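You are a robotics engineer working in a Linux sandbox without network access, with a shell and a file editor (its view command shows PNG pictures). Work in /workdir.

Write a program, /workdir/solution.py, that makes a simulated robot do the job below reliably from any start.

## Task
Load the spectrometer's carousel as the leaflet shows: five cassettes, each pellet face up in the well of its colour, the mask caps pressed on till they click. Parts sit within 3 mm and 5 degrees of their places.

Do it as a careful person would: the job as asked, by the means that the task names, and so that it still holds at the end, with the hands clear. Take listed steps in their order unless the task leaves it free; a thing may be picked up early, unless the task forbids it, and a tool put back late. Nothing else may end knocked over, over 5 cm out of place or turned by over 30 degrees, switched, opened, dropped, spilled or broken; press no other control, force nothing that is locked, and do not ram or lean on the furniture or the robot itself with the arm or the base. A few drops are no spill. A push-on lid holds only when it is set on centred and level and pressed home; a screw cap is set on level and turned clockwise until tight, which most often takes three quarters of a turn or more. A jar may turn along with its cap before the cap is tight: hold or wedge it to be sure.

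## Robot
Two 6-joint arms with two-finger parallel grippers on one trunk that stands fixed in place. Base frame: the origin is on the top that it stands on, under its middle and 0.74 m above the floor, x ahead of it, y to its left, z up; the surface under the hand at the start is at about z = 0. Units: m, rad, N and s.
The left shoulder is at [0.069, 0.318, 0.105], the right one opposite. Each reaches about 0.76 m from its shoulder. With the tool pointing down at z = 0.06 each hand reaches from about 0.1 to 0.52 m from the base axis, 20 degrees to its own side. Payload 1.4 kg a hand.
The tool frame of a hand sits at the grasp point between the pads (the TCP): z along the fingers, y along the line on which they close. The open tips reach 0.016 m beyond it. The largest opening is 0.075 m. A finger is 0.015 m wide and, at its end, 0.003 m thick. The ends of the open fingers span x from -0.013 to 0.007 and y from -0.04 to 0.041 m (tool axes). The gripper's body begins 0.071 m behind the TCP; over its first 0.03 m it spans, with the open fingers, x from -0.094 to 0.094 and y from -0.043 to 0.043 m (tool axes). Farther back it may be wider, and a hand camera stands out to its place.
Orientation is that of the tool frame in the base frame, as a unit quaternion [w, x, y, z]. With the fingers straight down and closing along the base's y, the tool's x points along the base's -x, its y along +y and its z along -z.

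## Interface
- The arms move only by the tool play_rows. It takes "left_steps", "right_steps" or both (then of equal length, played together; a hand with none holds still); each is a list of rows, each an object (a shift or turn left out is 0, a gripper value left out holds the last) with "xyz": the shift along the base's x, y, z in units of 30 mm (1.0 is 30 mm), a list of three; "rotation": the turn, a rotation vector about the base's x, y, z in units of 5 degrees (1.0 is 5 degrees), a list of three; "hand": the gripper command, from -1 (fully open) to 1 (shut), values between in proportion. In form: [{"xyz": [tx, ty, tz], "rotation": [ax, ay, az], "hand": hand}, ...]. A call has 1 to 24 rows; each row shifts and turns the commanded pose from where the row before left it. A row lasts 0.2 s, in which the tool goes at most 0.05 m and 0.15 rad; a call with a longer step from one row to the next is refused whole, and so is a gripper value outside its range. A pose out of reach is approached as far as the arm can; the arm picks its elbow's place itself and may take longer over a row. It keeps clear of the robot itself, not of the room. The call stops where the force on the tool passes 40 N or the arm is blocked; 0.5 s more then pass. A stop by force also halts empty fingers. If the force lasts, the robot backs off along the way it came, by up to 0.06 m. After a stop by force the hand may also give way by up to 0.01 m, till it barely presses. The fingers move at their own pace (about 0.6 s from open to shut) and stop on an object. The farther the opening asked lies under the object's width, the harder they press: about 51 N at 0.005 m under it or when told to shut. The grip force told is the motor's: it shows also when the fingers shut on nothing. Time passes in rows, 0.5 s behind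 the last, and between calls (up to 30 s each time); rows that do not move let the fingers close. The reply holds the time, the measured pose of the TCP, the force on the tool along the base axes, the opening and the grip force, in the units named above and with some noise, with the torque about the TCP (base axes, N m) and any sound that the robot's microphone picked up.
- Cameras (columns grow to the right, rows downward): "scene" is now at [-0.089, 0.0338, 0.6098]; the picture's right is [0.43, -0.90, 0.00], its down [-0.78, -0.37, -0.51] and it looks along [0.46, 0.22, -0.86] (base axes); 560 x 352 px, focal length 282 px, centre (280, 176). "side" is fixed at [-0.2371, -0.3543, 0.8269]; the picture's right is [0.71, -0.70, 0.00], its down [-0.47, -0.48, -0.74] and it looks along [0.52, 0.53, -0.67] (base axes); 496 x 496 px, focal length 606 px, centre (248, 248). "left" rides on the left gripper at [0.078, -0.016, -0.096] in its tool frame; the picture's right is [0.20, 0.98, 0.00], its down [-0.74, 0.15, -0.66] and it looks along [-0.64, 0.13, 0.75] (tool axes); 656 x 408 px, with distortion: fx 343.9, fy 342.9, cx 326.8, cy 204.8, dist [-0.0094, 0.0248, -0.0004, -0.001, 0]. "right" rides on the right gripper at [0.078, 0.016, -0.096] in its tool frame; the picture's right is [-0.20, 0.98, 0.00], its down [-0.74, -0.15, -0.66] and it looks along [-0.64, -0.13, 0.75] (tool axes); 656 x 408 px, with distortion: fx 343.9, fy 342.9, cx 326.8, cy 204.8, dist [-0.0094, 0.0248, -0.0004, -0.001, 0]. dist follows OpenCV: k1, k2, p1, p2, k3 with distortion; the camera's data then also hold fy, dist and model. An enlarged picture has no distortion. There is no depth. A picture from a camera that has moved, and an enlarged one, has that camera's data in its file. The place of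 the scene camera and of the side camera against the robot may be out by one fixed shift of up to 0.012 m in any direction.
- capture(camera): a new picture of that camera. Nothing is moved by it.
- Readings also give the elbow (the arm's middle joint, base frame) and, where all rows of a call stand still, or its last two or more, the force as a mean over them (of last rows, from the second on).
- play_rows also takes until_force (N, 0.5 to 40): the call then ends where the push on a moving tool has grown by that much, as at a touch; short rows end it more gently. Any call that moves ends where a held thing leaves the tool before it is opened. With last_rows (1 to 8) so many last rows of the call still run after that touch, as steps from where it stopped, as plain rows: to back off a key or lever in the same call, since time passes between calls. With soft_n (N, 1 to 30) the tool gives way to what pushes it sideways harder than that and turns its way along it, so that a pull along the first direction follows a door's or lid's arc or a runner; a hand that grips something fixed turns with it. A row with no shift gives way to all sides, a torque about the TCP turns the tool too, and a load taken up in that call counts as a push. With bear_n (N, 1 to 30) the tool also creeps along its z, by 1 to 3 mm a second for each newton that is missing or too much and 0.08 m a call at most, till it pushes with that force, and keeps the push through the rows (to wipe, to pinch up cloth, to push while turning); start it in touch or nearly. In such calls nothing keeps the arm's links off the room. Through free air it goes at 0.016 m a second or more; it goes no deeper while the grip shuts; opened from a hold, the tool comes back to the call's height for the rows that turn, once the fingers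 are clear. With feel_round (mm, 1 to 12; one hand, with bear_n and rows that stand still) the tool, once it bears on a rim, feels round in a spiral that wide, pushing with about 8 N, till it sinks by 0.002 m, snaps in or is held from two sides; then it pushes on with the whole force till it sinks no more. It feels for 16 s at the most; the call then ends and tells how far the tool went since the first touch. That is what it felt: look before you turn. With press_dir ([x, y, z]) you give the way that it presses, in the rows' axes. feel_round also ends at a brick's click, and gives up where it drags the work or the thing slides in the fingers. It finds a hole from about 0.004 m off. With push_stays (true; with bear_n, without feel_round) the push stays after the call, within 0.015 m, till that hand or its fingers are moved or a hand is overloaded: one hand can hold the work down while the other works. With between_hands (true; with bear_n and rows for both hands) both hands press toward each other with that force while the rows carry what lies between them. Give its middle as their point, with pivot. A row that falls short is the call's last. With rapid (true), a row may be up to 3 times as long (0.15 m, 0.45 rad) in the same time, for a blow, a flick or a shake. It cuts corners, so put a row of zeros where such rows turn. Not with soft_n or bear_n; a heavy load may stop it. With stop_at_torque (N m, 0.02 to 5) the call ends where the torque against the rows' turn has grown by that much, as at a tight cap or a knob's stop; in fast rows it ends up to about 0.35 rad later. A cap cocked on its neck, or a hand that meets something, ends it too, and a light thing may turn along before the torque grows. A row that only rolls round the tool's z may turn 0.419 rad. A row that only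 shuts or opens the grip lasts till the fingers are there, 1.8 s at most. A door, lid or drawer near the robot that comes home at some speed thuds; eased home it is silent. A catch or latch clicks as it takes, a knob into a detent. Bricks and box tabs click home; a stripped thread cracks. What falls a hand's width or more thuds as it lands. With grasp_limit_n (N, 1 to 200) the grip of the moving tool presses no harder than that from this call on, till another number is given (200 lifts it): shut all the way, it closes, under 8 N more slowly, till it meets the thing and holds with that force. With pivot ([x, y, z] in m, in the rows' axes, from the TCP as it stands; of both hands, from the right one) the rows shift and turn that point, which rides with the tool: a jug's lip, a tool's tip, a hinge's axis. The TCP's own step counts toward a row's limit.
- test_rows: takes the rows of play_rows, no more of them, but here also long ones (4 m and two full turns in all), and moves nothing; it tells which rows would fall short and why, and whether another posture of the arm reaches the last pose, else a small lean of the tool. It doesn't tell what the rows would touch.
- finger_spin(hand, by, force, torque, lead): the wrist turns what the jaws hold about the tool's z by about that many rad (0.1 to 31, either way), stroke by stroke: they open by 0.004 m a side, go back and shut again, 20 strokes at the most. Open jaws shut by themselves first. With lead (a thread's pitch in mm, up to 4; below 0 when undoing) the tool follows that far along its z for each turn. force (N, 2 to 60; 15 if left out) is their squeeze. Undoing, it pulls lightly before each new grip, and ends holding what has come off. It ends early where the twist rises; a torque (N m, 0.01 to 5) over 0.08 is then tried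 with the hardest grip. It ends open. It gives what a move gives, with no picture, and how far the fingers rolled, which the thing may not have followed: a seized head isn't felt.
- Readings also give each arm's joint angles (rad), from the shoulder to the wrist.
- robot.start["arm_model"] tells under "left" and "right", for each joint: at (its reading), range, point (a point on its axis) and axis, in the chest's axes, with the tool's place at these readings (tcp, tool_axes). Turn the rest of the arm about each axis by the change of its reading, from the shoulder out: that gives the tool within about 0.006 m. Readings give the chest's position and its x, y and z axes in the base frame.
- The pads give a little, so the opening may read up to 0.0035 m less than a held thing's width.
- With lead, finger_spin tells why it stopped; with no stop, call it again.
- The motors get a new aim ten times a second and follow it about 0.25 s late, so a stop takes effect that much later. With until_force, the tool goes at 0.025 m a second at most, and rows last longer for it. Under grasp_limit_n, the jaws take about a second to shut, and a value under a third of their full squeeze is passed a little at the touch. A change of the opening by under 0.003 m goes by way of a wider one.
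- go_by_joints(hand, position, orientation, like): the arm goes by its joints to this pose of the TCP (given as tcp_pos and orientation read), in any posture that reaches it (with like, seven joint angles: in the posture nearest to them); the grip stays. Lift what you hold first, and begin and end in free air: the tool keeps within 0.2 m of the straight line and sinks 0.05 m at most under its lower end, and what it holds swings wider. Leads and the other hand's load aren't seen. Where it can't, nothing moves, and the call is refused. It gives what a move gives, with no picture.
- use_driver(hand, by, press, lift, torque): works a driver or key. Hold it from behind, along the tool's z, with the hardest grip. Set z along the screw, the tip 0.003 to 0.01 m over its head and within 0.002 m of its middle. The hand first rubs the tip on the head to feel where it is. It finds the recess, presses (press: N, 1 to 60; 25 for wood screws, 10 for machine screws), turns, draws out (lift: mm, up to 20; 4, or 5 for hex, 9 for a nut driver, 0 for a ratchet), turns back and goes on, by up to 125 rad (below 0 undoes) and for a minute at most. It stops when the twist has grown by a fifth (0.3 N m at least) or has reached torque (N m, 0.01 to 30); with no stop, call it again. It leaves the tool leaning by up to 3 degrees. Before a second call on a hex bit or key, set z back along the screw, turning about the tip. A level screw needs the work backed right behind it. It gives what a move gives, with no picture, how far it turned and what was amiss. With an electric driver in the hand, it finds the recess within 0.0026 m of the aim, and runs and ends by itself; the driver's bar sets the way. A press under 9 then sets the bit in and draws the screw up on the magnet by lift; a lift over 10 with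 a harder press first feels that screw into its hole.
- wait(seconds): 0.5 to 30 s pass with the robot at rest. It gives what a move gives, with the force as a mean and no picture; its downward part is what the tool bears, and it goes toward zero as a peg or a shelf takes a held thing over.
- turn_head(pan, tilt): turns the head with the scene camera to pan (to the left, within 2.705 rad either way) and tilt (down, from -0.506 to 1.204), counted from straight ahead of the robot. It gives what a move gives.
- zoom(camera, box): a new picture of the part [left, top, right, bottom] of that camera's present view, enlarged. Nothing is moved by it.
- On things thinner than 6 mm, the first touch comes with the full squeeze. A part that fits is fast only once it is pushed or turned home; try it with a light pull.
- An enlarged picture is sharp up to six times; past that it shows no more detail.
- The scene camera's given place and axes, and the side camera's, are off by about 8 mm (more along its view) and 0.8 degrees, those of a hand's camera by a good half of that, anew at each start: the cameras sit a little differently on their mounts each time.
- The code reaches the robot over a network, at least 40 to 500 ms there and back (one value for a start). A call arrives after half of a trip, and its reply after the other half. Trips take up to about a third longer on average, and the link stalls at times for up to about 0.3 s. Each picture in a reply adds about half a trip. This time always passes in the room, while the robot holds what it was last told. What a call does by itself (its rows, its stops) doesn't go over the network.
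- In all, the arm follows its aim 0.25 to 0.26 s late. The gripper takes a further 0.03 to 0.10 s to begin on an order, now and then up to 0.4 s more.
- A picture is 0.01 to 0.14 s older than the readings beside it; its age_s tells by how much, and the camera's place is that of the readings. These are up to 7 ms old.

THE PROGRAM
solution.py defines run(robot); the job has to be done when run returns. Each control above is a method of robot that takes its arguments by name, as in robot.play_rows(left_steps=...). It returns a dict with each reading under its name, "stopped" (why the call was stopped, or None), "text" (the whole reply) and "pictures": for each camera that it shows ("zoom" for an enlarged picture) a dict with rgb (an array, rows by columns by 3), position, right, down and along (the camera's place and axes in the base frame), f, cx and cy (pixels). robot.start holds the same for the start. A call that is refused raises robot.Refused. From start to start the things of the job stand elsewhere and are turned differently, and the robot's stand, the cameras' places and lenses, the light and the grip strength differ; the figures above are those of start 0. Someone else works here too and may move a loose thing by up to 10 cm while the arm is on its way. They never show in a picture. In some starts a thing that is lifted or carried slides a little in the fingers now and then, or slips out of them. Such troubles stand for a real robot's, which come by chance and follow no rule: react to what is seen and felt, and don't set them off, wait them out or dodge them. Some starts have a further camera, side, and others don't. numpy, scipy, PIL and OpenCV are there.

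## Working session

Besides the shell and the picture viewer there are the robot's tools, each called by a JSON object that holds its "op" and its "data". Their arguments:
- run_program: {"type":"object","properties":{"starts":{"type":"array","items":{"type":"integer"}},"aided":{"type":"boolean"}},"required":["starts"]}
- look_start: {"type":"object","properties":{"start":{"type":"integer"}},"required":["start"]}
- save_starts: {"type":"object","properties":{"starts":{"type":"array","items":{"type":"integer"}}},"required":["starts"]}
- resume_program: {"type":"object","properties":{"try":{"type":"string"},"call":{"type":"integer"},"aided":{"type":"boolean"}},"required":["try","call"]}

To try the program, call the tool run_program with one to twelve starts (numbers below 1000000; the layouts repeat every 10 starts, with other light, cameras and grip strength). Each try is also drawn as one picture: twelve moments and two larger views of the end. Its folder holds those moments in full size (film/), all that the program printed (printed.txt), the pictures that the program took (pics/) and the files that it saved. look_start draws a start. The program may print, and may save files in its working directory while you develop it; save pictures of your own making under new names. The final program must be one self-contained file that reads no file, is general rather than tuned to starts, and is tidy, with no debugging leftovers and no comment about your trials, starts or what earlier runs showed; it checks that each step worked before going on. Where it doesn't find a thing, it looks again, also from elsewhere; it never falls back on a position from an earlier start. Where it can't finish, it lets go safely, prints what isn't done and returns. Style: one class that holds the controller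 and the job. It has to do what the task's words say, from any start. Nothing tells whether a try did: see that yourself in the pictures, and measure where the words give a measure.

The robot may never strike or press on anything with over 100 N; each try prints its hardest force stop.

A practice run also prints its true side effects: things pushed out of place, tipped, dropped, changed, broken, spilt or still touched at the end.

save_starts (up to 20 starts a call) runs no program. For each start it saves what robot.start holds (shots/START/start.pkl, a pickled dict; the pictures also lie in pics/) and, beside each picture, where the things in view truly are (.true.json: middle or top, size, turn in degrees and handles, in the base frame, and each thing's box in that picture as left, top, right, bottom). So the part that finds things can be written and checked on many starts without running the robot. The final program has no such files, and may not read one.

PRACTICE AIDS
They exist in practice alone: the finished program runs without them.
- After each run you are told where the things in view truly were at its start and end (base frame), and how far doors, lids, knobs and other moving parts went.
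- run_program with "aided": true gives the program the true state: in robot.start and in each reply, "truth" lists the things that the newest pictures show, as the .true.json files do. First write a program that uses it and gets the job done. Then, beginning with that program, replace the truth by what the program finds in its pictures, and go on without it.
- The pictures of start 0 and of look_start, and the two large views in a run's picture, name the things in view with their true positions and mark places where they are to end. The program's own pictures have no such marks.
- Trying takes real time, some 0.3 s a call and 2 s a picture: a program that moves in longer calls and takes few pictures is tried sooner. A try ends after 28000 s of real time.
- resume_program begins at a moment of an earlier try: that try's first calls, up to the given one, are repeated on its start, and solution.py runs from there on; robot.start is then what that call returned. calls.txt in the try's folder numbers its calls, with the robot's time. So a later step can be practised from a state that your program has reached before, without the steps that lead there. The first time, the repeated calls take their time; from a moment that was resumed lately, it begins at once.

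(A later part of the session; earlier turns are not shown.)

View /tmp/a.png

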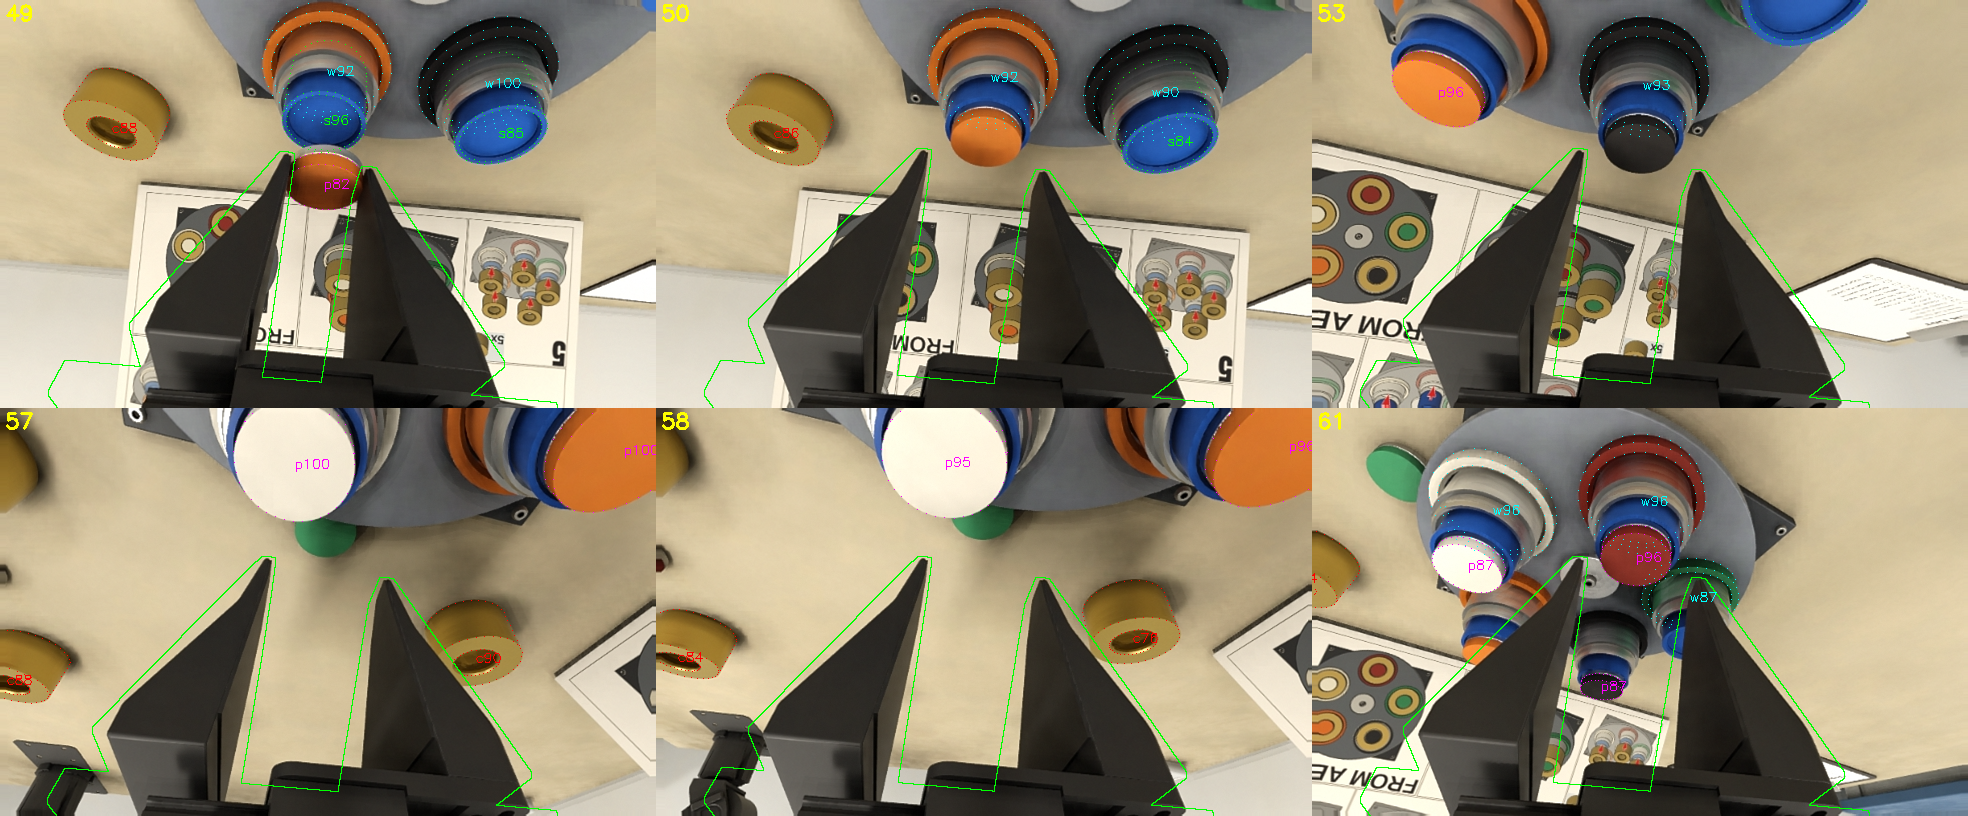

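```bash
cd /workdir/dev; wc -l src/*.py; cat src/a_head.py src/b_model.py
```

```text
  159 src/a_head.py
   89 src/b_model.py
  268 src/c_vision.py
  257 src/d_map.py
  126 src/e_motion.py
  187 src/f_plan.py
  171 src/g_skill.py
  147 src/h_job.py
    4 src/z_run.py
 1408 total
"""Loads the spectrometer's carousel in the leaflet's order: bodies, supports, pellets, mask caps.

Every thing is found by fitting its outline to the edges in a picture. One Kalman filter holds the
places of the things together with the errors of the arms and cameras, so each picture also
calibrates the robot. Lengths are in metres, angles in radians; the table top is z = 0.
"""
from types import SimpleNamespace as Record

import cv2
import numpy as np
from scipy.optimize import linear_sum_assignment
from scipy.spatial.transform import Rotation

UP = np.array([0.0, 0.0, 1.0])

# The arms. Joints: swing, shoulder, elbow, wrist pitch, wrist yaw, roll.
SIDE = {"left": 1, "right": -1}
FOOT = {arm: np.array([0.06, 0.3 * side, 0.0]) for arm, side in SIDE.items()}
LINKS = ((2, (0.02, 0, 0.105)), (1, (0, 0, 0.264)), (1, (-0.06, 0, 0.245)),
         (1, (0, 0, 0.074)), (0, (0, 0, 0)), (2, (0.044, 0, 0.1663)))
LINK_RADII = np.array([40, 40, 40, 40, 40, 40, 40, 40, 50, 62, 62, 52, 40, 40, 40]) / 1000
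LOWER = np.array([-2.53, -1.49, 0.24, -1.49, -1.49, -2.01])
UPPER = np.array([2.53, 2.01, 3.0, 1.49, 1.49, 2.01])
STIFFNESS = np.array([80.0, 80.0, 80.0, 10.0, 10.0, 10.0])
LAG = np.array([0.007, 0.005, 0.006, 0.018, 0.016, 0.011])
LAG_PER_LOAD = np.array([0.0, 0.0027, 0.0024, 0.0, 0.0, 0.0])
SWING, SHOULDER = np.eye(6)[:2]
FOLDED = np.array([0.0, -0.62, 2.08, 1.42, 0.0, 0.0])
WIDEST = 0.075
PAD = np.array([-0.003, 0.0, 0.016])
FINGERTIP = np.array([0.005, 0.039, 0.016])
LEANS = np.arange(-0.6, 1.05, 0.1)
HEADINGS = np.radians(np.arange(-120, 121, 10))
CRUISE = 0.058

# What the filter holds for each camera, with the spread expected before any picture.
SHIFT, TILT, MOUNT_SHIFT, MOUNT_TURN = slice(0, 3), slice(3, 6), slice(6, 9), slice(9, 12)
OFFSET, FLEX, DRIFT = slice(12, 18), slice(18, 24), slice(24, 30)
ARM_SPREAD = np.r_[0.015, 0.015, 0.006, 0.012, 0.012, 0.0, 0.004, 0.004, 0.006, [0.01] * 3,
                   0.02, 0.012, 0.012, 0.05, 0.05, 0.05, 0.0, 0.001, 0.001, 0.015, 0.015, 0.0,
                   0.002, 0.001, 0.001, 0.002, 0.002, 0.002]
SCENE_SPREAD = np.r_[0.002, 0.002, 0.008, 0.002, 0.002, 0.002, 0.006, 0.006, 0.01, [0.012] * 3]
GATE = 4.5
BLOCK = {"left": slice(0, 30), "right": slice(30, 60), "scene": slice(60, 72)}

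# The map of bare table.
CELL = 0.01
GROUND = np.dstack(np.meshgrid(np.arange(-0.75, 1.05, CELL), np.arange(-1.25, 1.25, CELL), [0.0],
                               indexing="ij"))


def shape(radius, height, circles, wall=(), **more):
    """A round thing. Circles are (radius, height, side): 0 on top, 1 outside, -1 inside."""
    spans = {0: np.arange(0, 360, 10), 1: np.arange(-80, 81, 10), -1: np.arange(120, 241, 10)}
    rows = [(r, z, np.radians(angle), side, 0) for r, z, side in circles for angle in spans[side]]
    rows += [(radius, z, 0, 0, hand) for z in (np.linspace(*wall) if wall else ()) for hand in (-1, 1)]
    r, z, angle, side, flank = np.array(rows).T
    return Record(radius=radius, height=height, r=r, z=z, angle=angle, side=side, flank=flank, **more)


# face: radius at which the colour shows; hold: height of the fingertips on the part; drag: the push
# (N) under which it slides without tipping; entries and seat: heights of its foot in the carousel
# where it meets a guide and where it rests.
KINDS = {
    "well": shape(0.033, 0.008, [(0.033, 0.008, 0), (0.0285, 0.008, 0), (0.0265, 0.006, -1),
                                 (0.033, 0.0, 1)], face=0.031, seat=0.022),
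    "body": shape(0.026, 0.032, [(0.02255, 0.032, 0), (0.02085, 0.032, 0), (0.026, 0.0241, 1),
                                 (0.026, 0.002, 1)], (0.004, 0.022, 5),
                  face=0.0217, hold=0.011, drag=0.4, entries=[0.030], seat=0.022),
    "support": shape(0.01945, 0.039, [(0.01945, 0.039, 0), (0.01745, 0.039, 0), (0.01945, 0.0025, 1)],
                     (0.005, 0.036, 9), face=0.008, hold=0.0295, drag=1.0, entries=[0.054], seat=0.026),
    "pellet": shape(0.0157, 0.0107, [(0.0157, 0.0107, 0), (0.0158, 0.0054, 1)], (0.006, 0.01, 2),
                    face=0.008, hold=0.0035, drag=2.5, entries=[0.065], seat=0.062),
    "cap": shape(0.0273, 0.0306, [(0.0273, 0.0306, 0), (0.0146, 0.0306, 0), (0.0273, 0.0008, 1)],
                 (0.003, 0.028, 7), face=0.021, hold=0.012, drag=2.0, entries=[0.067, 0.054], seat=0.046),
}
ORDER = ("body", "support", "pellet", "cap")
PITCH_RADIUS, DISC_RADIUS = 0.07, 0.108

# Redness, yellowness and brightness against the table's.
TONES = {"green": (-0.72, 0.16, -0.17), "black": (-0.03, -0.16, -1.15), "orange": (0.45, 0.56, -0.22),
         "white": (-0.06, -0.13, 0.33), "red": (0.74, -0.03, -0.9)}


def norm(vectors):
    return np.linalg.norm(vectors, axis=-1)


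def unit(vectors):
    return vectors / (norm(vectors)[..., None] + 1e-12)


def spin(vector):
    return Rotation.from_rotvec(vector).as_matrix()


def turn(axis, angle):
    """Rotation matrices about the x, y or z axis (0, 1, 2)."""
    matrix = np.zeros(np.shape(angle) + (3, 3))
    i, j = (axis + 1) % 3, (axis + 2) % 3
    matrix[..., axis, axis] = 1
    matrix[..., i, i] = matrix[..., j, j] = np.cos(angle)
    matrix[..., j, i], matrix[..., i, j] = np.sin(angle), -np.sin(angle)
    return matrix


def attitude(heading, lean, roll=0.0):
    """Tool axes with the fingers leaning from straight down toward a heading."""
    return turn(2, heading) @ turn(1, np.pi - lean) @ turn(2, roll)


def forward(joints):
    """The ends of the links, the TCP last, and the tool's axes, seen from the arm's foot."""
    axes, place, places = np.eye(3), np.zeros(3), []
    for j, (axis, link) in enumerate(LINKS):
        axes = axes @ turn(axis, joints[..., j])
        place = place + axes @ link
        places.append(place)
    return np.stack(places, -2), axes


def inverse(place, axes):
    """The elbow-up joints for a tool pose seen from the arm's foot; NaN where there are none."""
    wrist = place - axes @ LINKS[5][1]
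    swing = np.arctan2(wrist[..., 1], wrist[..., 0])
    local = turn(2, -swing) @ axes
    pitch = (np.arctan2(local[..., 0, 2], local[..., 2, 2]) + 1) % (2 * np.pi) - 1
    out = norm(wrist[..., :2]) - 0.02 - 0.074 * np.sin(pitch)
    high = wrist[..., 2] - 0.105 - 0.074 * np.cos(pitch)
    upper, fore = 0.264, np.hypot(0.06, 0.245)
    cosine = (out ** 2 + high ** 2 - upper ** 2 - fore ** 2) / (2 * upper * fore)
    bend = np.arccos(np.where(abs(cosine) <= 1, cosine, np.nan))
    shoulder = np.arctan2(out, high) - np.arctan2(fore * np.sin(bend), upper + fore * cosine)
    elbow = bend + np.arctan2(0.06, 0.245)
    return np.stack([swing, shoulder, elbow, pitch - shoulder - elbow,
                     -np.arcsin(np.clip(local[..., 1, 2], -1, 1)),
                     np.arctan2(local[..., 1, 0], local[..., 1, 1])], -1)


def weight(joints):
    """Roughly the torque of the arm's own weight on each joint (N m)."""
    pitch, yaw = joints[..., 1:4].sum(-1), joints[..., 4]
    wrist = np.sin(pitch) * (0.4 + 0.65 * np.cos(yaw))
    elbow = wrist + 4.0 * np.sin(joints[..., 1] + joints[..., 2] - 0.24)
    shoulder = elbow + 7.5 * np.sin(joints[..., 1])
    return np.stack([0 * yaw, shoulder, elbow, wrist, 0.65 * np.cos(pitch) * np.sin(yaw), 0 * yaw], -1)


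def finger_points(opening):
    """Points on the inner and outer faces of both fingers, in the tool's frame."""
    points = []
    for back in (0.0, 0.008, 0.018, 0.03, 0.044, 0.06, 0.076):
        width = 0.015 + 0.95 * back + 0.6 * max(0.0, back - 0.044)
        for x in np.linspace(0.005, 0.005 - width, 2 + int(width / 0.02)):
            points += [(x, opening / 2 + y, 0.016 - back) for y in (0.0, 0.003 + 0.33 * back)]
    return np.array(points), np.array(points) * (1, -1, 1)


class CarouselLoader:
    """The controller and the job."""

    def __init__(self, robot):
        self.robot, self.reading = robot, robot.start
        self.state = np.zeros(72)
        self.spread = np.diag(np.r_[ARM_SPREAD, ARM_SPREAD, SCENE_SPREAD] ** 2)
        self.things, self.shunned, self.calibrated, self.snapped = [], [], [], False
        self.mount, self.command, self.table_tone = {}, {}, {}
        self.bare = (abs(GROUND[..., :2] - (0.18, 0)) < (0.1, 0.17)).all(-1)
        self.votes, self.inland = np.zeros((2,) + self.bare.shape)
        self.doubt = np.ones(self.bare.shape)
        self.held, self.last_view = dict.fromkeys(SIDE), dict.fromkeys(SIDE)
        self.extra_lag = {arm: np.zeros((3, 6)) for arm in SIDE}
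        for arm in SIDE:
            places, axes = forward(self.joints(arm))
            picture = robot.start["pictures"][arm]
            self.mount[arm] = (axes.T @ (picture["position"] - FOOT[arm] - places[-1]), axes.T @ self.axes_of(picture))

    # ---------------------------------------------------------------- the robot's true pose

    def joints(self, arm):
        read, sign = self.reading[arm + "_joint angles"], -SIDE[arm]
        return np.array([sign * read[0], read[1], read[3], read[4], sign * (read[5] - np.pi / 2), sign * read[6]])

    def chain(self, arm, joints, errors=None):
        """Where the ends of the links and the tool's axes truly are at these readings."""
        errors = self.state[BLOCK[arm]] if errors is None else errors
        places, axes = forward(joints + errors[OFFSET] + errors[DRIFT] + errors[FLEX] * weight(joints))
        tilt = spin(errors[TILT])
        return FOOT[arm] + errors[SHIFT] + places @ tilt.T, tilt @ axes

    def base(self, arm):
        return FOOT[arm] + self.state[BLOCK[arm]][SHIFT]

    def polar(self, arm, points):
        """The bearing and the distance of points from an arm's base."""
        away = points - self.base(arm)
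        return np.arctan2(away[..., 1], away[..., 0]), norm(away[..., :2])

    def pose(self, arm, joints=None, errors=None):
        places, axes = self.chain(arm, self.joints(arm) if joints is None else joints, errors)
        return places[..., -1, :], axes

    def solve(self, arm, place, axes):
        """The readings at which the tool truly has this pose; NaN where it is out of reach."""
        errors = self.state[BLOCK[arm]]
        tilt = spin(errors[TILT])
        unloaded = inverse((place - FOOT[arm] - errors[SHIFT]) @ tilt, tilt.T @ axes) - errors[OFFSET] - errors[DRIFT]
        joints = unloaded - errors[FLEX] * weight(unloaded - errors[FLEX] * weight(unloaded))
        return np.where(((joints >= LOWER) & (joints <= UPPER)).all(-1, keepdims=True), joints, np.nan)

    def jacobian(self, arm, joints, point):
        """How a point that rides with the tool moves with each joint."""
        places, axes = self.pose(arm, joints + 1e-5 * np.eye(7, 6))
        points = places + axes @ point
        return (points[:6] - points[6]).T / 1e-5

    @staticmethod
    def hand_points(opening):
        """Balls (x, y, z, radius) that fill the hand, in the tool's frame."""
        fingers = np.pad(np.vstack(finger_points(opening)), ((0, 0), (0, 1)))
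        palm = [(x, y, -0.073, 0.018) for x in (-0.085, -0.044, -0.003) for y in (-0.028, 0, 0.028)]
        motor = [(-0.044, 0, z, 0.034) for z in (-0.11, -0.14, -0.17)]
        stalk = [(x, 0, -0.12, 0.014) for x in (0.0, 0.03, 0.06)]
        return np.vstack([fingers, palm, motor, stalk])

    def body(self, arm, joints, opening=WIDEST, laden=True):
        """Balls that fill the hand, what it holds and, last, the links: their centres and radii."""
        places, axes = self.chain(arm, joints)
        balls = np.vstack([self.hand_points(opening), (0.091, -0.019 * SIDE[arm], -0.111, 0.019)])
        if self.held[arm] and laden:
            hold = self.held[arm]
            rim = self.circle(hold.foot, KINDS[hold.part.kind].radius, hold.axis)[::3]
            balls = np.vstack([balls, np.pad(rim, ((0, 0), (0, 1)))])
        centres = places[..., -1:, :] + balls[:, :3] @ np.swapaxes(axes, -1, -2)
        shares = np.linspace(1, 0.2, 5)[:, None]
        links = [places[..., j:j + 1, :] * (1 - shares) + places[..., j + 1:j + 2, :] * shares for j in (2, 1, 0)]
        return np.concatenate([centres, *links], -2), np.r_[balls[:, 3], LINK_RADII]

    def camera_pose(self, view, errors):
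        if view.camera in SIDE:
            place, axes = self.pose(view.camera, view.joints, errors)
            eye, axes = place + axes @ self.mount[view.camera][0], axes @ self.mount[view.camera][1]
        else:
            eye, axes = view.given[0] + errors[SHIFT], spin(errors[TILT]) @ view.given[1]
        return eye + axes @ errors[MOUNT_SHIFT], axes @ spin(errors[MOUNT_TURN])

    def place_view(self, view):
        view.eye, view.axes = self.camera_pose(view, self.state[BLOCK[view.camera]])
```

```bash
cd /workdir/dev; cat src/c_vision.py
```

```text
    # ---------------------------------------------------------------- pictures

    def view_of(self, camera, picture):
        """A picture without distortion, with what is needed to work out where it was taken."""
        focal = np.array([picture["f"], picture.get("fy") or picture["f"]])
        centre = np.array([picture["cx"], picture["cy"]]) - 0.5
        rgb = np.ascontiguousarray(picture["rgb"][..., :3], np.uint8)
        if np.any(picture.get("dist")):
            lens = np.array([[focal[0], 0, centre[0]], [0, focal[1], centre[1]], [0, 0, 1]])
            maps = cv2.initUndistortRectifyMap(lens, np.array(picture["dist"], float), None, lens,
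                                               rgb.shape[1::-1], cv2.CV_32FC1)
            rgb = cv2.remap(rgb, *maps, cv2.INTER_CUBIC, borderMode=cv2.BORDER_REPLICATE)
        view = Record(camera=camera, rgb=rgb, focal=focal, centre=centre, levels={}, focus=None,
                      size=np.array(rgb.shape[1::-1]), covered=np.zeros(rgb.shape[:2], np.uint8),
                      given=(np.array(picture["position"]), self.axes_of(picture)))
        if camera in SIDE:
            view.joints = self.joints(camera)
        self.place_view(view)
        if camera in SIDE:
            self.cover_fingers(view)
        self.find_table(view)
        return view

    @staticmethod
    def axes_of(picture):
        return Rotation.from_matrix(np.array([picture[k] for k in ("right", "down", "along")]).T).as_matrix()

    def cover_fingers(self, view):
        """Marks the pixels that the hand itself takes up."""
        place, axes = self.pose(view.camera, view.joints)
        palm = np.array([(x, y, z) for x in (-0.08, 0.008) for y in (-0.05, 0.05) for z in (-0.07, -0.075)])
        for points in (*finger_points(self.reading[view.camera + "_opening"]), palm):
            pixels = self.project(view, place + points @ axes.T)[0]
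            cv2.fillConvexPoly(view.covered, cv2.convexHull(np.int32(pixels)), 1)
        slack = np.sqrt(self.spread[BLOCK[view.camera], BLOCK[view.camera]][MOUNT_SHIFT, MOUNT_SHIFT].trace())
        view.covered = cv2.dilate(view.covered, np.ones((2 * int(2 + 1500 * slack) + 1,) * 2, np.uint8))

    def find_table(self, view):
        """Works out each pixel's tone against the table's: redness, yellowness and brightness."""
        tone = np.log(cv2.GaussianBlur(view.rgb, (0, 0), 1) + np.float32(8)) @ np.float32([[1, 0, 0], [-1, 1, 1], [0, -1, 0]])
        samples = self.sample(view, tone, GROUND[self.bare][::5])
        if len(samples) > 40 or view.camera not in self.table_tone:
            self.table_tone[view.camera] = np.median(samples if len(samples) else tone.reshape(-1, 3), 0)
        view.tone = tone - self.table_tone[view.camera]
        view.table = (abs(view.tone - (0, 0.01, -0.15)) < (0.04, 0.06, 0.5)).all(-1) & (view.covered == 0)
        view.table &= view.rgb[..., 2] < 250

    def sample(self, view, image, points):
        """An image's values at those points that the picture shows."""
        pixels, depth = self.project(view, points)
        at = np.int32(pixels[(depth > 0.03) & self.open_at(view, pixels)] + 0.5)
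        return image[at[:, 1], at[:, 0]]

    @staticmethod
    def project(view, points):
        """Pixels and depths of points."""
        local = (points - view.eye) @ view.axes
        depth = local[..., 2]
        return view.centre + view.focal * local[..., :2] / np.maximum(depth, 0.01)[..., None], depth

    @staticmethod
    def open_at(view, pixels, margin=2):
        """Whether pixels lie in the picture and off the hand."""
        inside = ((pixels > margin) & (pixels < view.size - 1 - margin)).all(-1)
        at = np.int32(np.clip(pixels, 0, view.size - 1))
        return inside & (view.covered[at[..., 1], at[..., 0]] == 0)

    @staticmethod
    def level(view, step):
        """The picture shrunk by a factor, with its edges as complex numbers of the doubled angle."""
        if step not in view.levels:
            lab = cv2.cvtColor(view.rgb.astype(np.float32) / 255, cv2.COLOR_RGB2Lab)
            lab = np.ascontiguousarray(cv2.GaussianBlur(lab, (0, 0), 0.7 * step)[::step, ::step])
            across, down = (cv2.Scharr(lab, -1, *order) / 32 for order in ((1, 0), (0, 1)))
            doubled = ((across + 1j * down) ** 2).sum(2)
            power = abs(doubled)
            faint = max(0.5, 2.5 * np.sqrt(np.median(power)))
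            thin = cv2.Canny(np.int16(across * 100), np.int16(down * 100), 50 * faint, 50 * faint,
                             L2gradient=True) > 0
            field = thin * doubled / (power + faint ** 2)
            real, imag = (3 * cv2.GaussianBlur(np.float32(part), (0, 0), 1.1) for part in (field.real, field.imag))
            field = (real + 1j * imag) / np.maximum(1, np.hypot(real, imag))
            view.levels[step] = Record(lab=lab, field=field, faint=faint)
        return view.levels[step]

    def outline(self, view, kind, foot, axis):
        """Points on a thing's edges, their pixels, their normals there, and which face the camera."""
        form = KINDS[kind]
        foot, axis = foot[..., None, :], axis[..., None, :]
        toward = view.eye - foot
        toward = toward - (toward * axis).sum(-1, keepdims=True) * axis
        reach, ahead = norm(toward), unit(toward)
        aside = np.cross(axis, ahead)
        angle = form.angle + form.flank * np.arccos(np.minimum(1, form.radius / (reach + 1e-9)))
        cos, sin = np.cos(angle)[..., None], np.sin(angle)[..., None]
        points = foot + form.r[:, None] * (cos * ahead + sin * aside) + form.z[:, None] * axis
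        tangents = np.where(form.flank[:, None] != 0, axis, cos * aside - sin * ahead)
        pixels, depth = self.project(view, points)
        along = self.project(view, points + 1e-4 * tangents)[0] - pixels
        normals = np.exp(1j * np.arctan2(along[..., 0], -along[..., 1]))
        facing = np.where(form.flank != 0, reach > 1.3 * form.radius,
                          form.side * (reach * cos[..., 0] - form.r) >= 0)
        return points, pixels, normals, facing & (depth > 0.03) & self.open_at(view, pixels)

    @staticmethod
    def shadowed(view, points, screens):
        """Which points are hidden from the camera by upright cylinders (x, y, radius, foot, top)."""
        if not len(screens):
            return np.zeros(len(points), bool)
        x, y, radius, foot, top = np.asarray(screens).T[:, :, None]
        ray = view.eye - points
        rise = np.maximum(ray[:, 2], 1e-6)
        first = np.maximum(0, (foot - points[:, 2]) / rise)
        last = np.minimum(1, (top - points[:, 2]) / rise)
        dx, dy = points[:, 0] - x, points[:, 1] - y
        nearest = np.clip(-(dx * ray[:, 0] + dy * ray[:, 1]) / (norm(ray[:, :2]) ** 2 + 1e-12), first, last)
        return ((first < last) & (np.hypot(dx + nearest * ray[:, 0], dy + nearest * ray[:, 1]) < radius)).any(0)

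    def agreement(self, view, kind, feet, axes, step, use=True):
        """How well the picture's edges follow the outline at each of many poses, from -1 to 1."""
        field = self.level(view, step).field
        _, pixels, normals, shown = self.outline(view, kind, feet, axes)
        shown = shown & use
        at = np.int32(np.clip(pixels / step + 0.5, 0, np.array(field.shape[::-1]) - 1))
        match = (field[at[..., 1], at[..., 0]] * normals.conj() ** 2).real
        return (match * shown).sum(-1) / np.maximum(shown.sum(-1), 0.6 * np.mean(use) * shown.shape[-1])

    def step_for(self, view, kind, foot):
        """The shrinking factor at which a thing's radius takes some 10 to 20 pixels."""
        size = view.focal[0] * KINDS[kind].radius / np.maximum(self.project(view, foot)[1], 0.03)
        return 2 ** np.int32(np.clip(np.log2(size / 10), 0, 3))

    def fit(self, view, kind, foot, axis=UP, screens=(), lean=0.03):
        """Moves a thing's outline onto the picture's edges, from coarse to fine.

        Returns its pose, the share of the visible outline that lies on an edge, the share that is
        visible and the covariance of the middle of its top.
        """
        form = KINDS[kind]
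        top = foot + form.height * axis
        ray, far = unit(top - view.eye), norm(top - view.eye)
        prior = np.diag([0, 0, 0] + [lean ** -2] * 3) + np.pad(np.eye(3) / (0.03 * far) ** 2, (0, 3))
        offsets, change = np.arange(-3.5, 3.6, 0.5), np.zeros(6)
        steps = [step for step in (8, 4, 2, 1) if step <= self.step_for(view, kind, foot)]
        for step in sorted(2 * steps + [1], reverse=True):
            level = self.level(view, step)
            now_top, now_axis = top + change[:3], spin(change[3:]) @ axis
            points, pixels, normals, shown = self.outline(view, kind, now_top - form.height * now_axis, now_axis)
            shown &= ~self.shadowed(view, points, screens)
            if shown.sum() < 12:
                return None
            points, pixels, normals = points[shown], pixels[shown], normals[shown]
            line = (pixels[:, 0] + 1j * pixels[:, 1])[:, None] / step + normals[:, None] * offsets
            profile, left, right = (
                cv2.remap(level.lab, np.float32(at.real), np.float32(at.imag), cv2.INTER_LINEAR,
                          borderMode=cv2.BORDER_REPLICATE)
                for at in (line, line + 1j * normals[:, None], line - 1j * normals[:, None]))
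            slope = norm(profile[:, 2:] - profile[:, :-2])
            skew = norm(left - right)[:, 1:-1] / 2
            peak = (slope[:, 1:-1] >= slope[:, 2:]) & (slope[:, 1:-1] > slope[:, :-2])
            peak &= (slope > np.maximum(0.7 * level.faint, 2 * skew))[:, 1:-1]
            best = (peak * slope[:, 1:-1] ** 0.5 * np.exp(-offsets[2:-2] ** 2 / 3)).argmax(1)
            before, at, after = (slope[np.arange(len(best)), best + k] for k in range(3))
            miss = offsets[2:-2][best] + 0.25 * (before - after) / np.minimum(before - 2 * at + after, -1e-6)
            miss = np.where(peak.any(1), miss, 9.0)
            normal = np.stack([normals.real, normals.imag], 1)
            depth = (points - view.eye) @ view.axes[:, 2]
            pull = np.c_[normal * view.focal, -(normal * (pixels - view.centre)).sum(1)] @ view.axes.T
            pull = pull / depth[:, None] / step
            rows, move = np.c_[pull, np.cross(points - now_top, pull)], np.zeros(6)
            for scale in (1.5, 0.8, 0.5):
                trust = peak.any(1) * at / (at + level.faint) / (1 + ((miss - rows @ move) / scale) ** 2)
                information = rows.T @ (trust[:, None] * rows) + prior
                move = np.linalg.solve(information, rows.T @ (trust * miss) - prior @ change)
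            change += move
        top, axis = top + change[:3], spin(change[3:]) @ axis
        slack = 0.5 + 0.00025 * view.focal[0] / far
        pixel = far / view.focal[0]
        spread = (np.linalg.inv(information)[:3, :3] + np.eye(3) * (0.00015 ** 2 + (0.5 * pixel) ** 2)
                  + np.outer(ray, ray) * (far * (0.003 + 0.25 * pixel / form.radius)) ** 2)
        return Record(kind=kind, top=top, axis=axis, foot=top - form.height * axis, spread=spread,
                      quality=np.mean(abs(miss - rows @ move) < slack), shown=shown.mean())

    def search(self, view, kind, height, near=None, within=np.inf, screens=(), most=10):
        """Fits for the likeliest places of an upright thing whose foot is at a height."""
        form, found = KINDS[kind], []
        use, steps = True, (1, 2, 4, 8)
        if near is not None:
            steps = (self.step_for(view, kind, near),)
            use = ~self.shadowed(view, self.outline(view, kind, near, UP)[0], screens)
        for step in steps:
            pixels = np.dstack(np.meshgrid(*(np.arange(0, size, 1.5 * step) for size in view.size)))
            rays = np.dstack([(pixels - view.centre) / view.focal, np.ones(pixels.shape[:2])]) @ view.axes.T
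            depth = (view.eye[2] - height - form.height) / np.maximum(-rays[..., 2], 1e-6)
            feet = view.eye + rays * depth[..., None] - form.height * UP
            tried = (depth > 0.04) & (depth < view.focal[0] * form.radius / 6)
            if near is None:
                tried &= (self.step_for(view, kind, feet) == step) & self.in_reach(feet)
                tried &= view.focus is None or norm(feet - view.focus) < 0.15
                tried &= self.stands_out(view, kind, step)[np.int32(pixels[..., 1]), np.int32(pixels[..., 0])]
            else:
                tried &= norm(feet - near) < within + 2 * step * depth / view.focal[0]
            score = np.zeros(depth.shape, np.float32)
            if tried.any():
                batches = np.array_split(feet[tried], 1 + tried.sum() // 500)
                score[tried] = np.concatenate([self.agreement(view, kind, batch, UP, step, use) for batch in batches])
            peaks = (score > 0.22) & (score == cv2.dilate(score, np.ones((5, 5), np.uint8)))
            found += zip(score[peaks], feet[peaks])
        found.sort(key=lambda entry: -entry[0])
        fits = (self.fit(view, kind, foot, UP, screens) for _, foot in found[:most])
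        return [fit for fit in fits if fit]

    @staticmethod
    def in_reach(points):
        return np.minimum(*(norm(points[..., :2] - foot[:2]) for foot in FOOT.values())) < 0.86

    def stands_out(self, view, kind, step):
        """Pixels that could be the middle of such a thing: not table, but with table or edges near."""
        def share(mask, size):
            return cv2.blur(np.float32(mask), (size * step + 1,) * 2)

        likely = (share(view.table, 12) < 0.6) & (view.covered == 0)
        if kind == "well":
            return likely & (share(self.tinted(view.tone, "body"), 10) > 0.6) & (share(view.table, 200) > 0.03)
        if kind != "pellet":
            likely &= share(self.tinted(view.tone, kind), 24) > 0.25
        return likely & (share(view.table, 64) > 0.12)

    @staticmethod
    def tinted(tones, kind):
        red, yellow = tones[..., 0], tones[..., 1]
        if kind == "support":
            return (yellow < -0.45) & (red < -0.25)
        if kind == "cap":
            return (yellow > 0.1) & (red > -0.15) & (red < 0.35) & (red < yellow)
        return (abs(red + 0.08) < 0.17) & (abs(yellow + 0.19) < 0.2)

    @staticmethod
    def circle(centre, radius, axis=UP):
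        first = unit(np.cross(axis, (0.6, 0.8, 0.01)))
        angles = np.radians(np.arange(0, 360, 10))[:, None]
        return centre + radius * (np.cos(angles) * first + np.sin(angles) * np.cross(axis, first))

    def colour_of(self, view, fit, slack=1.0):
        """The colour of a fitted thing, or None where it doesn't look like its kind."""
        form = KINDS[fit.kind]
        face = self.sample(view, view.tone, self.circle(fit.top, form.face, fit.axis))
        if len(face) < 8:
            return None
        if fit.kind not in ("well", "pellet"):
            return "plain" if self.tinted(face, fit.kind).mean() > 0.4 else None
        if fit.kind == "pellet":
            face = np.vstack([face, self.sample(view, view.tone, self.circle(fit.top, 0.0125, fit.axis))])
        shares = {name: np.mean(norm((face - tone) / (0.33, 0.27, 0.5)) < slack) for name, tone in TONES.items()}
        name = min(TONES, key=lambda name: np.median(norm((face - TONES[name]) / (0.33, 0.27, 0.5))))
        if name == "white" and np.percentile(face[:, 2], 70) < 0.0:
            return None
        if fit.kind == "pellet" and np.median(abs(face[:, 2] - np.median(face[:, 2]))) > 0.09 * slack:
            return None
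        return name if shares[name] > (0.7 if fit.kind == "pellet" else 0.35) else None

    def table_around(self, view, fit):
        """The share of table among what shows round a thing's foot."""
        form = KINDS[fit.kind]
        ring = self.circle(fit.foot, form.radius + 0.007)
        ring = ring[~self.shadowed(view, ring, [(*fit.foot[:2], form.radius + 0.002, fit.foot[2], fit.top[2])])]
        return self.sample(view, view.table, ring).sum() / max(len(ring), 1)
```

```bash
cd /workdir/dev; cat src/d_map.py
```

```text
    # ---------------------------------------------------------------- the map and its filter

    def foot(self, thing):
        return np.r_[self.state[thing.slot], thing.height]

    def top(self, thing):
        return self.foot(thing) + KINDS[thing.kind].height * thing.axis

    def set_down(self, thing, foot, spread, axis=UP):
        """Enters a thing in the map at a place that is known within a spread."""
        if thing.slot is None:
            thing.slot = slice(len(self.state), len(self.state) + 2)
            self.state, self.spread = np.pad(self.state, (0, 2)), np.pad(self.spread, (0, 2))
        self.state[thing.slot], thing.height, thing.axis = foot[:2], foot[2], axis
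        self.spread[thing.slot], self.spread[:, thing.slot] = 0, 0
        self.spread[thing.slot, thing.slot] = np.eye(2) * spread ** 2
        self.forget(thing)
        self.things.append(thing)

    def forget(self, thing):
        if thing in self.things:
            self.things.remove(thing)

    def loose(self, kind):
        return [thing for thing in self.things if thing.kind == kind and thing.well is None]

    def sensitivity(self, view, point, slot):
        """How a point's seeming place moves with the filter's state; with no slot it rides with the tool."""
        arm = point - view.eye
        rows = np.zeros((3, len(self.state)))
        block = rows[:, BLOCK[view.camera]]
        block[:] = np.cross(arm, view.turns).T - view.shifts.T
        if slot is None:
            block[:, :MOUNT_SHIFT.start] = block[:, MOUNT_TURN.stop:] = 0
        else:
            rows[:2, slot] = np.eye(2)
        return rows

    def correct(self, view, expected, seen, spread, slot=None, trial=False):
        """Takes in where a point was seen, unless that is too far off; tells how far, in deviations."""
        rows = self.sensitivity(view, expected, slot)
        cross = self.spread @ rows.T
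        weights = np.linalg.inv(1.005 * rows @ cross + spread)
        surprise = np.sqrt((seen - expected) @ weights @ (seen - expected))
        if surprise < GATE and not trial:
            self.state += cross @ weights @ (seen - expected)
            self.spread -= cross @ weights @ cross.T
            self.spread = (self.spread + self.spread.T) / 2
            self.place_view(view)
        return surprise

    def begin_view(self, view):
        """Renews the errors that change from pose to pose and works out what each does to the camera."""
        block = BLOCK[view.camera]
        drift = np.arange(72)[block][DRIFT if view.camera in SIDE else TILT]
        fresh = ARM_SPREAD[DRIFT] if view.camera in SIDE else SCENE_SPREAD[TILT]
        kept = 0.0
        if view.camera in SIDE and self.last_view[view.camera]:
            kept = 0.95 * np.exp(-norm(view.joints - self.last_view[view.camera].joints) / 0.5)
        self.state[drift] *= kept
        self.spread[drift] *= kept
        self.spread[:, drift] *= kept
        self.spread[drift, drift] += (1 - kept ** 2) * fresh ** 2
        self.last_view[view.camera] = view
        self.place_view(view)
        nudged = [self.camera_pose(view, self.state[block] + nudge) for nudge in 1e-6 * np.eye(block.stop - block.start)]
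        view.shifts = np.array([eye - view.eye for eye, _ in nudged]) / 1e-6
        view.turns = Rotation.from_matrix([axes @ view.axes.T for _, axes in nudged]).as_rotvec() / 1e-6

    def cylinder(self, thing):
        """An upright cylinder (x, y, radius, foot, top) round a thing."""
        form = KINDS[thing.kind]
        middle, lean = self.foot(thing) + form.height / 2 * thing.axis, norm(thing.axis[:2])
        half = form.height / 2 * abs(thing.axis[2]) + form.radius * lean
        return (*middle[:2], np.hypot(form.radius, form.height / 2 * lean), middle[2] - half, middle[2] + half)

    def fixtures(self):
        """Cylinders round the carousel and round the robot's pole and feet."""
        found = [(0, 0, 0.052, 0, 0.045), (0, 0, 0.044, 0.04, 0.075)]
        found += [(0.01 - 0.3 * z, 0, 0.027, z - 0.015, z + 0.015) for z in np.arange(0.06, 0.55, 0.03)]
        for arm in SIDE:
            x, y, _ = self.base(arm)
            found += [(x, y, 0.045, 0, 0.135)]
            found += [(x + dx, y + dy, 0.014, 0, 0.006) for dx in (-0.024, 0, 0.024) for dy in np.linspace(-0.088, 0.088, 10)]
        wells = self.loose("well")
        if len(wells) == 5:
            centre = self.carousel()
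            found += [(*centre[:2], DISC_RADIUS, 0, 0.022), (*centre[:2], 0.02, 0, 0.032)]
            red = unit(next(self.foot(well) for well in wells if well.colour == "red") - centre)
            for corner in turn(2, np.pi / 4 + np.arange(4) * np.pi / 2) @ red:
                found += [(*(centre + far * corner)[:2], (0.136 - far) * 0.72, 0, 0.012) for far in (0.1, 0.116, 0.127)]
        return found

    def obstacles(self, spared=()):
        return self.fixtures() + [self.cylinder(thing) for thing in self.things if thing not in spared]

    def carousel(self):
        return np.mean([self.foot(well) for well in self.loose("well")], 0)

    def arm_cylinders(self, arm):
        centres, radii = self.body(arm, self.joints(arm))
        return [(x, y, radius, z - radius, z + radius) for (x, y, z), radius in zip(centres, radii) if radius > 0.015] + \
               [(x, y, 0.03, z - 0.02, z + 0.02) for x, y, z in centres[radii == 0][::6]]

    def screens(self, view):
        """Cylinders that may hide things from a camera, apart from the things themselves."""
        found = [cylinder for cylinder in self.fixtures() if cylinder[4] > 0.015]
        for arm in SIDE:
            if arm != view.camera:
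                found += self.arm_cylinders(arm)
            if self.held[arm]:
                form, (foot, _) = KINDS[self.held[arm].part.kind], self.held_pose(arm)
                found.append((*foot[:2], form.radius + 0.002, foot[2] - 0.001, foot[2] + form.height + 0.001))
        return found

    def held_pose(self, arm):
        place, axes = self.pose(arm)
        return place + axes @ self.held[arm].foot, axes @ self.held[arm].axis

    def match(self, view, thing):
        """Looks for a thing where it is expected. Returns its fit, if any, and how much of it should show."""
        form, foot, top = KINDS[thing.kind], self.foot(thing), self.top(thing)
        depth = self.project(view, top)[1]
        if not 0.04 < depth < view.focal[0] * form.radius / 6.5:
            return None, 0
        points, _, _, shown = self.outline(view, thing.kind, foot, thing.axis)
        screens = view.screens + [self.cylinder(other) for other in self.things if other is not thing]
        if shown.mean() < 0.25 or (share := np.mean(shown & ~self.shadowed(view, points, screens))) < 0.25:
            return None, 0
        rows = self.sensitivity(view, top, thing.slot)
        unsure = 3 * np.sqrt(np.linalg.eigvalsh(view.axes[:, :2].T @ rows @ self.spread @ rows.T @ view.axes[:, :2])[1])
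        vague = unsure * view.focal[0] / depth > 2.5 * self.step_for(view, thing.kind, foot)
        if vague and share < 0.45:
            return None, 0
        fits = [self.fit(view, thing.kind, foot, thing.axis, screens)]
        if vague:
            within = min(0.08, unsure * norm(view.eye - top) / (view.eye - top)[2])
            fits += self.search(view, thing.kind, thing.height, foot, within, screens, most=3)
        fits = [fit for fit in fits if fit and fit.quality > (0.42 if share > 0.6 else 0.55)
                and self.colour_of(view, fit, 1.4) == thing.colour]
        for fit in fits:
            fit.surprise = self.correct(view, top, fit.top, fit.spread, thing.slot, trial=True)
        fits = [fit for fit in fits if fit.surprise < GATE]
        plain = unsure < form.radius and view.focal[0] * form.radius / depth > 10 and unit(view.eye - top)[2] > 0.45
        return min(fits, key=lambda fit: fit.surprise ** 2 - 20 * fit.quality, default=None), share * plain

    def observe(self, view, discover=()):
        """Corrects the map with a picture, drops what has gone and enters new things of the given kinds."""
        self.begin_view(view)
        view.screens, view.seen = self.screens(view), []
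        missed = []
        for thing in sorted(self.things, key=lambda thing: (thing.colour == "plain", norm(self.foot(thing) - view.eye))):
            fit, share = self.match(view, thing) if not thing.well or thing is thing.well.stack[-1] else (None, 0)
            if fit:
                self.correct(view, self.top(thing), fit.top, fit.spread, thing.slot)
                thing.score, thing.fit = min(thing.score + 1, 4), fit
                view.seen.append(thing)
            elif share > 0.5 and not thing.well and not thing.stack:
                missed.append((thing, share))
        for thing, share in missed:
            face = self.sample(view, view.table, self.circle(self.top(thing), KINDS[thing.kind].face, thing.axis))
            thing.score -= 4 if face.sum() > 27 and thing.kind != "well" else share > 0.85
            if thing.score <= 0 and view.seen:
                self.lose(thing)
        for kind in discover:
            self.discover(view, kind)
        self.map_table(view, bool(discover) and view.focus is None)

    def lose(self, thing):
        self.forget(thing)
        self.doubt += np.exp(-(norm(GROUND - self.foot(thing)) / 0.12) ** 2)

    def discover(self, view, kind):
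        form = KINDS[kind]
        height, enough = form.seat if kind == "well" else 0.0, 0.63 if kind == "pellet" else 0.54
        for fit in sorted(self.search(view, kind, height), key=lambda fit: -fit.quality):
            if fit.quality < 0.5 or fit.shown < 0.6:
                continue
            fit = self.fit(view, kind, fit.foot)
            colour = fit and self.colour_of(view, fit)
            if not colour or fit.quality < enough or (kind != "well" and self.table_around(view, fit) < 0.25):
                continue
            foot = view.eye + (fit.top - view.eye) * (view.eye[2] - height - form.height) / (view.eye - fit.top)[2]
            foot[2] = height
            rivals = [thing for thing in self.things if thing.kind == kind and thing.colour == colour != "plain"
                      or norm((self.foot(thing) - foot)[:2]) < 0.8 * (form.radius + KINDS[thing.kind].radius)]
            if any(thing.well or thing.stack or thing.score > 1 or thing.fit.quality > fit.quality - 0.05
                   for thing in rivals):
                continue
            thing = Record(slot=None, kind=kind, colour=colour, well=None, score=1, fit=fit, stack=[], failures=0)
            self.set_down(thing, foot, 0.1)
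            if self.correct(view, self.top(thing), fit.top, fit.spread, thing.slot) >= GATE:
                rivals = [thing]
            view.seen.append(thing)
            for rival in rivals:
                self.forget(rival)

    def map_table(self, view, searched):
        """Notes where the picture shows bare table, and lowers the doubt wherever it was searched."""
        pixels, depth = self.project(view, GROUND)
        cells = np.nonzero((depth > 0.05) & (depth < view.focal[0] / 450) & self.open_at(view, pixels, 8))
        table = cv2.morphologyEx(np.uint8(view.table), cv2.MORPH_OPEN, np.ones((9, 9), np.uint8))
        bare = self.sample(view, table, GROUND[cells]) > 0
        hidden = self.shadowed(view, GROUND[cells], view.screens + [self.cylinder(thing) for thing in self.things])
        self.votes[cells] = np.clip(self.votes[cells] + np.where(bare, 1, -0.6 * ~hidden), -2, 3)
        self.bare[cells] = self.votes[cells] > 0
        if searched:
            self.doubt[cells] *= np.where(bare, 0.02, np.where(hidden, 0.9, 0.2))
        unknown = cv2.morphologyEx(np.uint8(~self.bare & ~self.taken() & ~self.near_base()), cv2.MORPH_OPEN,
                                   cv2.getStructuringElement(cv2.MORPH_ELLIPSE, (9, 9)))
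        inside, outside = (cv2.distanceTransform(mask, cv2.DIST_L2, 5) for mask in (unknown, 1 - unknown))
        self.inland = CELL * (inside - outside)

    def taken(self):
        """The cells that known things stand on."""
        mask = np.zeros(self.bare.shape, np.uint8)
        for x, y, radius, foot, _ in self.obstacles():
            if foot < 0.03:
                cv2.circle(mask, [int(at) for at in self.cell(np.array([x, y]))[::-1]], int(radius / CELL), 1, -1)
        return mask > 0

    def near_base(self):
        return np.minimum(*(self.polar(arm, GROUND)[1] for arm in SIDE)) < 0.23

    @staticmethod
    def cell(points):
        at = np.clip(np.rint((points[..., :2] - GROUND[0, 0, :2]) / CELL), 0, np.array(GROUND.shape[:2]) - 1)
        return tuple(np.moveaxis(at.astype(int), -1, 0))

    def find_fingertips(self, views):
        """Ties the hand's camera to its fingertips, which stay dark in every picture."""
        view, dark = views[-1], np.max([view.tone[..., 2] for view in views], 0) < -0.75
        place, axes = self.pose(view.camera, view.joints)
        for side in (-1, 1):
            tip = place + axes @ (FINGERTIP * (1, side, 1))
            pixel, depth = self.project(view, tip)
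            left, top = np.int32(pixel) - 40
            count, labels, boxes, _ = cv2.connectedComponentsWithStats(np.uint8(dark[top:top + 90, left:left + 80]))
            fingers = [k for k in range(1, count) if boxes[k, 1] > 0 and boxes[k, 1] + boxes[k, 3] == 90]
            if fingers:
                rows, columns = np.nonzero(labels == max(fingers, key=lambda k: boxes[k, 4]))
                end = rows < rows.min() + 4
                found = np.array([left + columns[end].mean(), top + rows[end].mean() - 1.5])
                ray = view.axes @ np.r_[(found - view.centre) / view.focal, 1]
                self.correct(view, tip, view.eye + depth * ray, np.eye(3) * 0.0004 ** 2 + np.outer(ray, ray))

    def picture(self, camera, box=None):
        reply = self.robot.zoom(camera=camera, box=box) if box else self.robot.capture(camera=camera)
        return self.view_of(camera, reply["pictures"]["zoom" if box else camera])

    def look(self, camera, discover=(), box=None, focus=None):
        """Takes a picture into the map; with a focus, new things are sought only round that point."""
        view = self.picture(camera, box)
        view.focus = focus
        self.observe(view, discover)
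        return view
```

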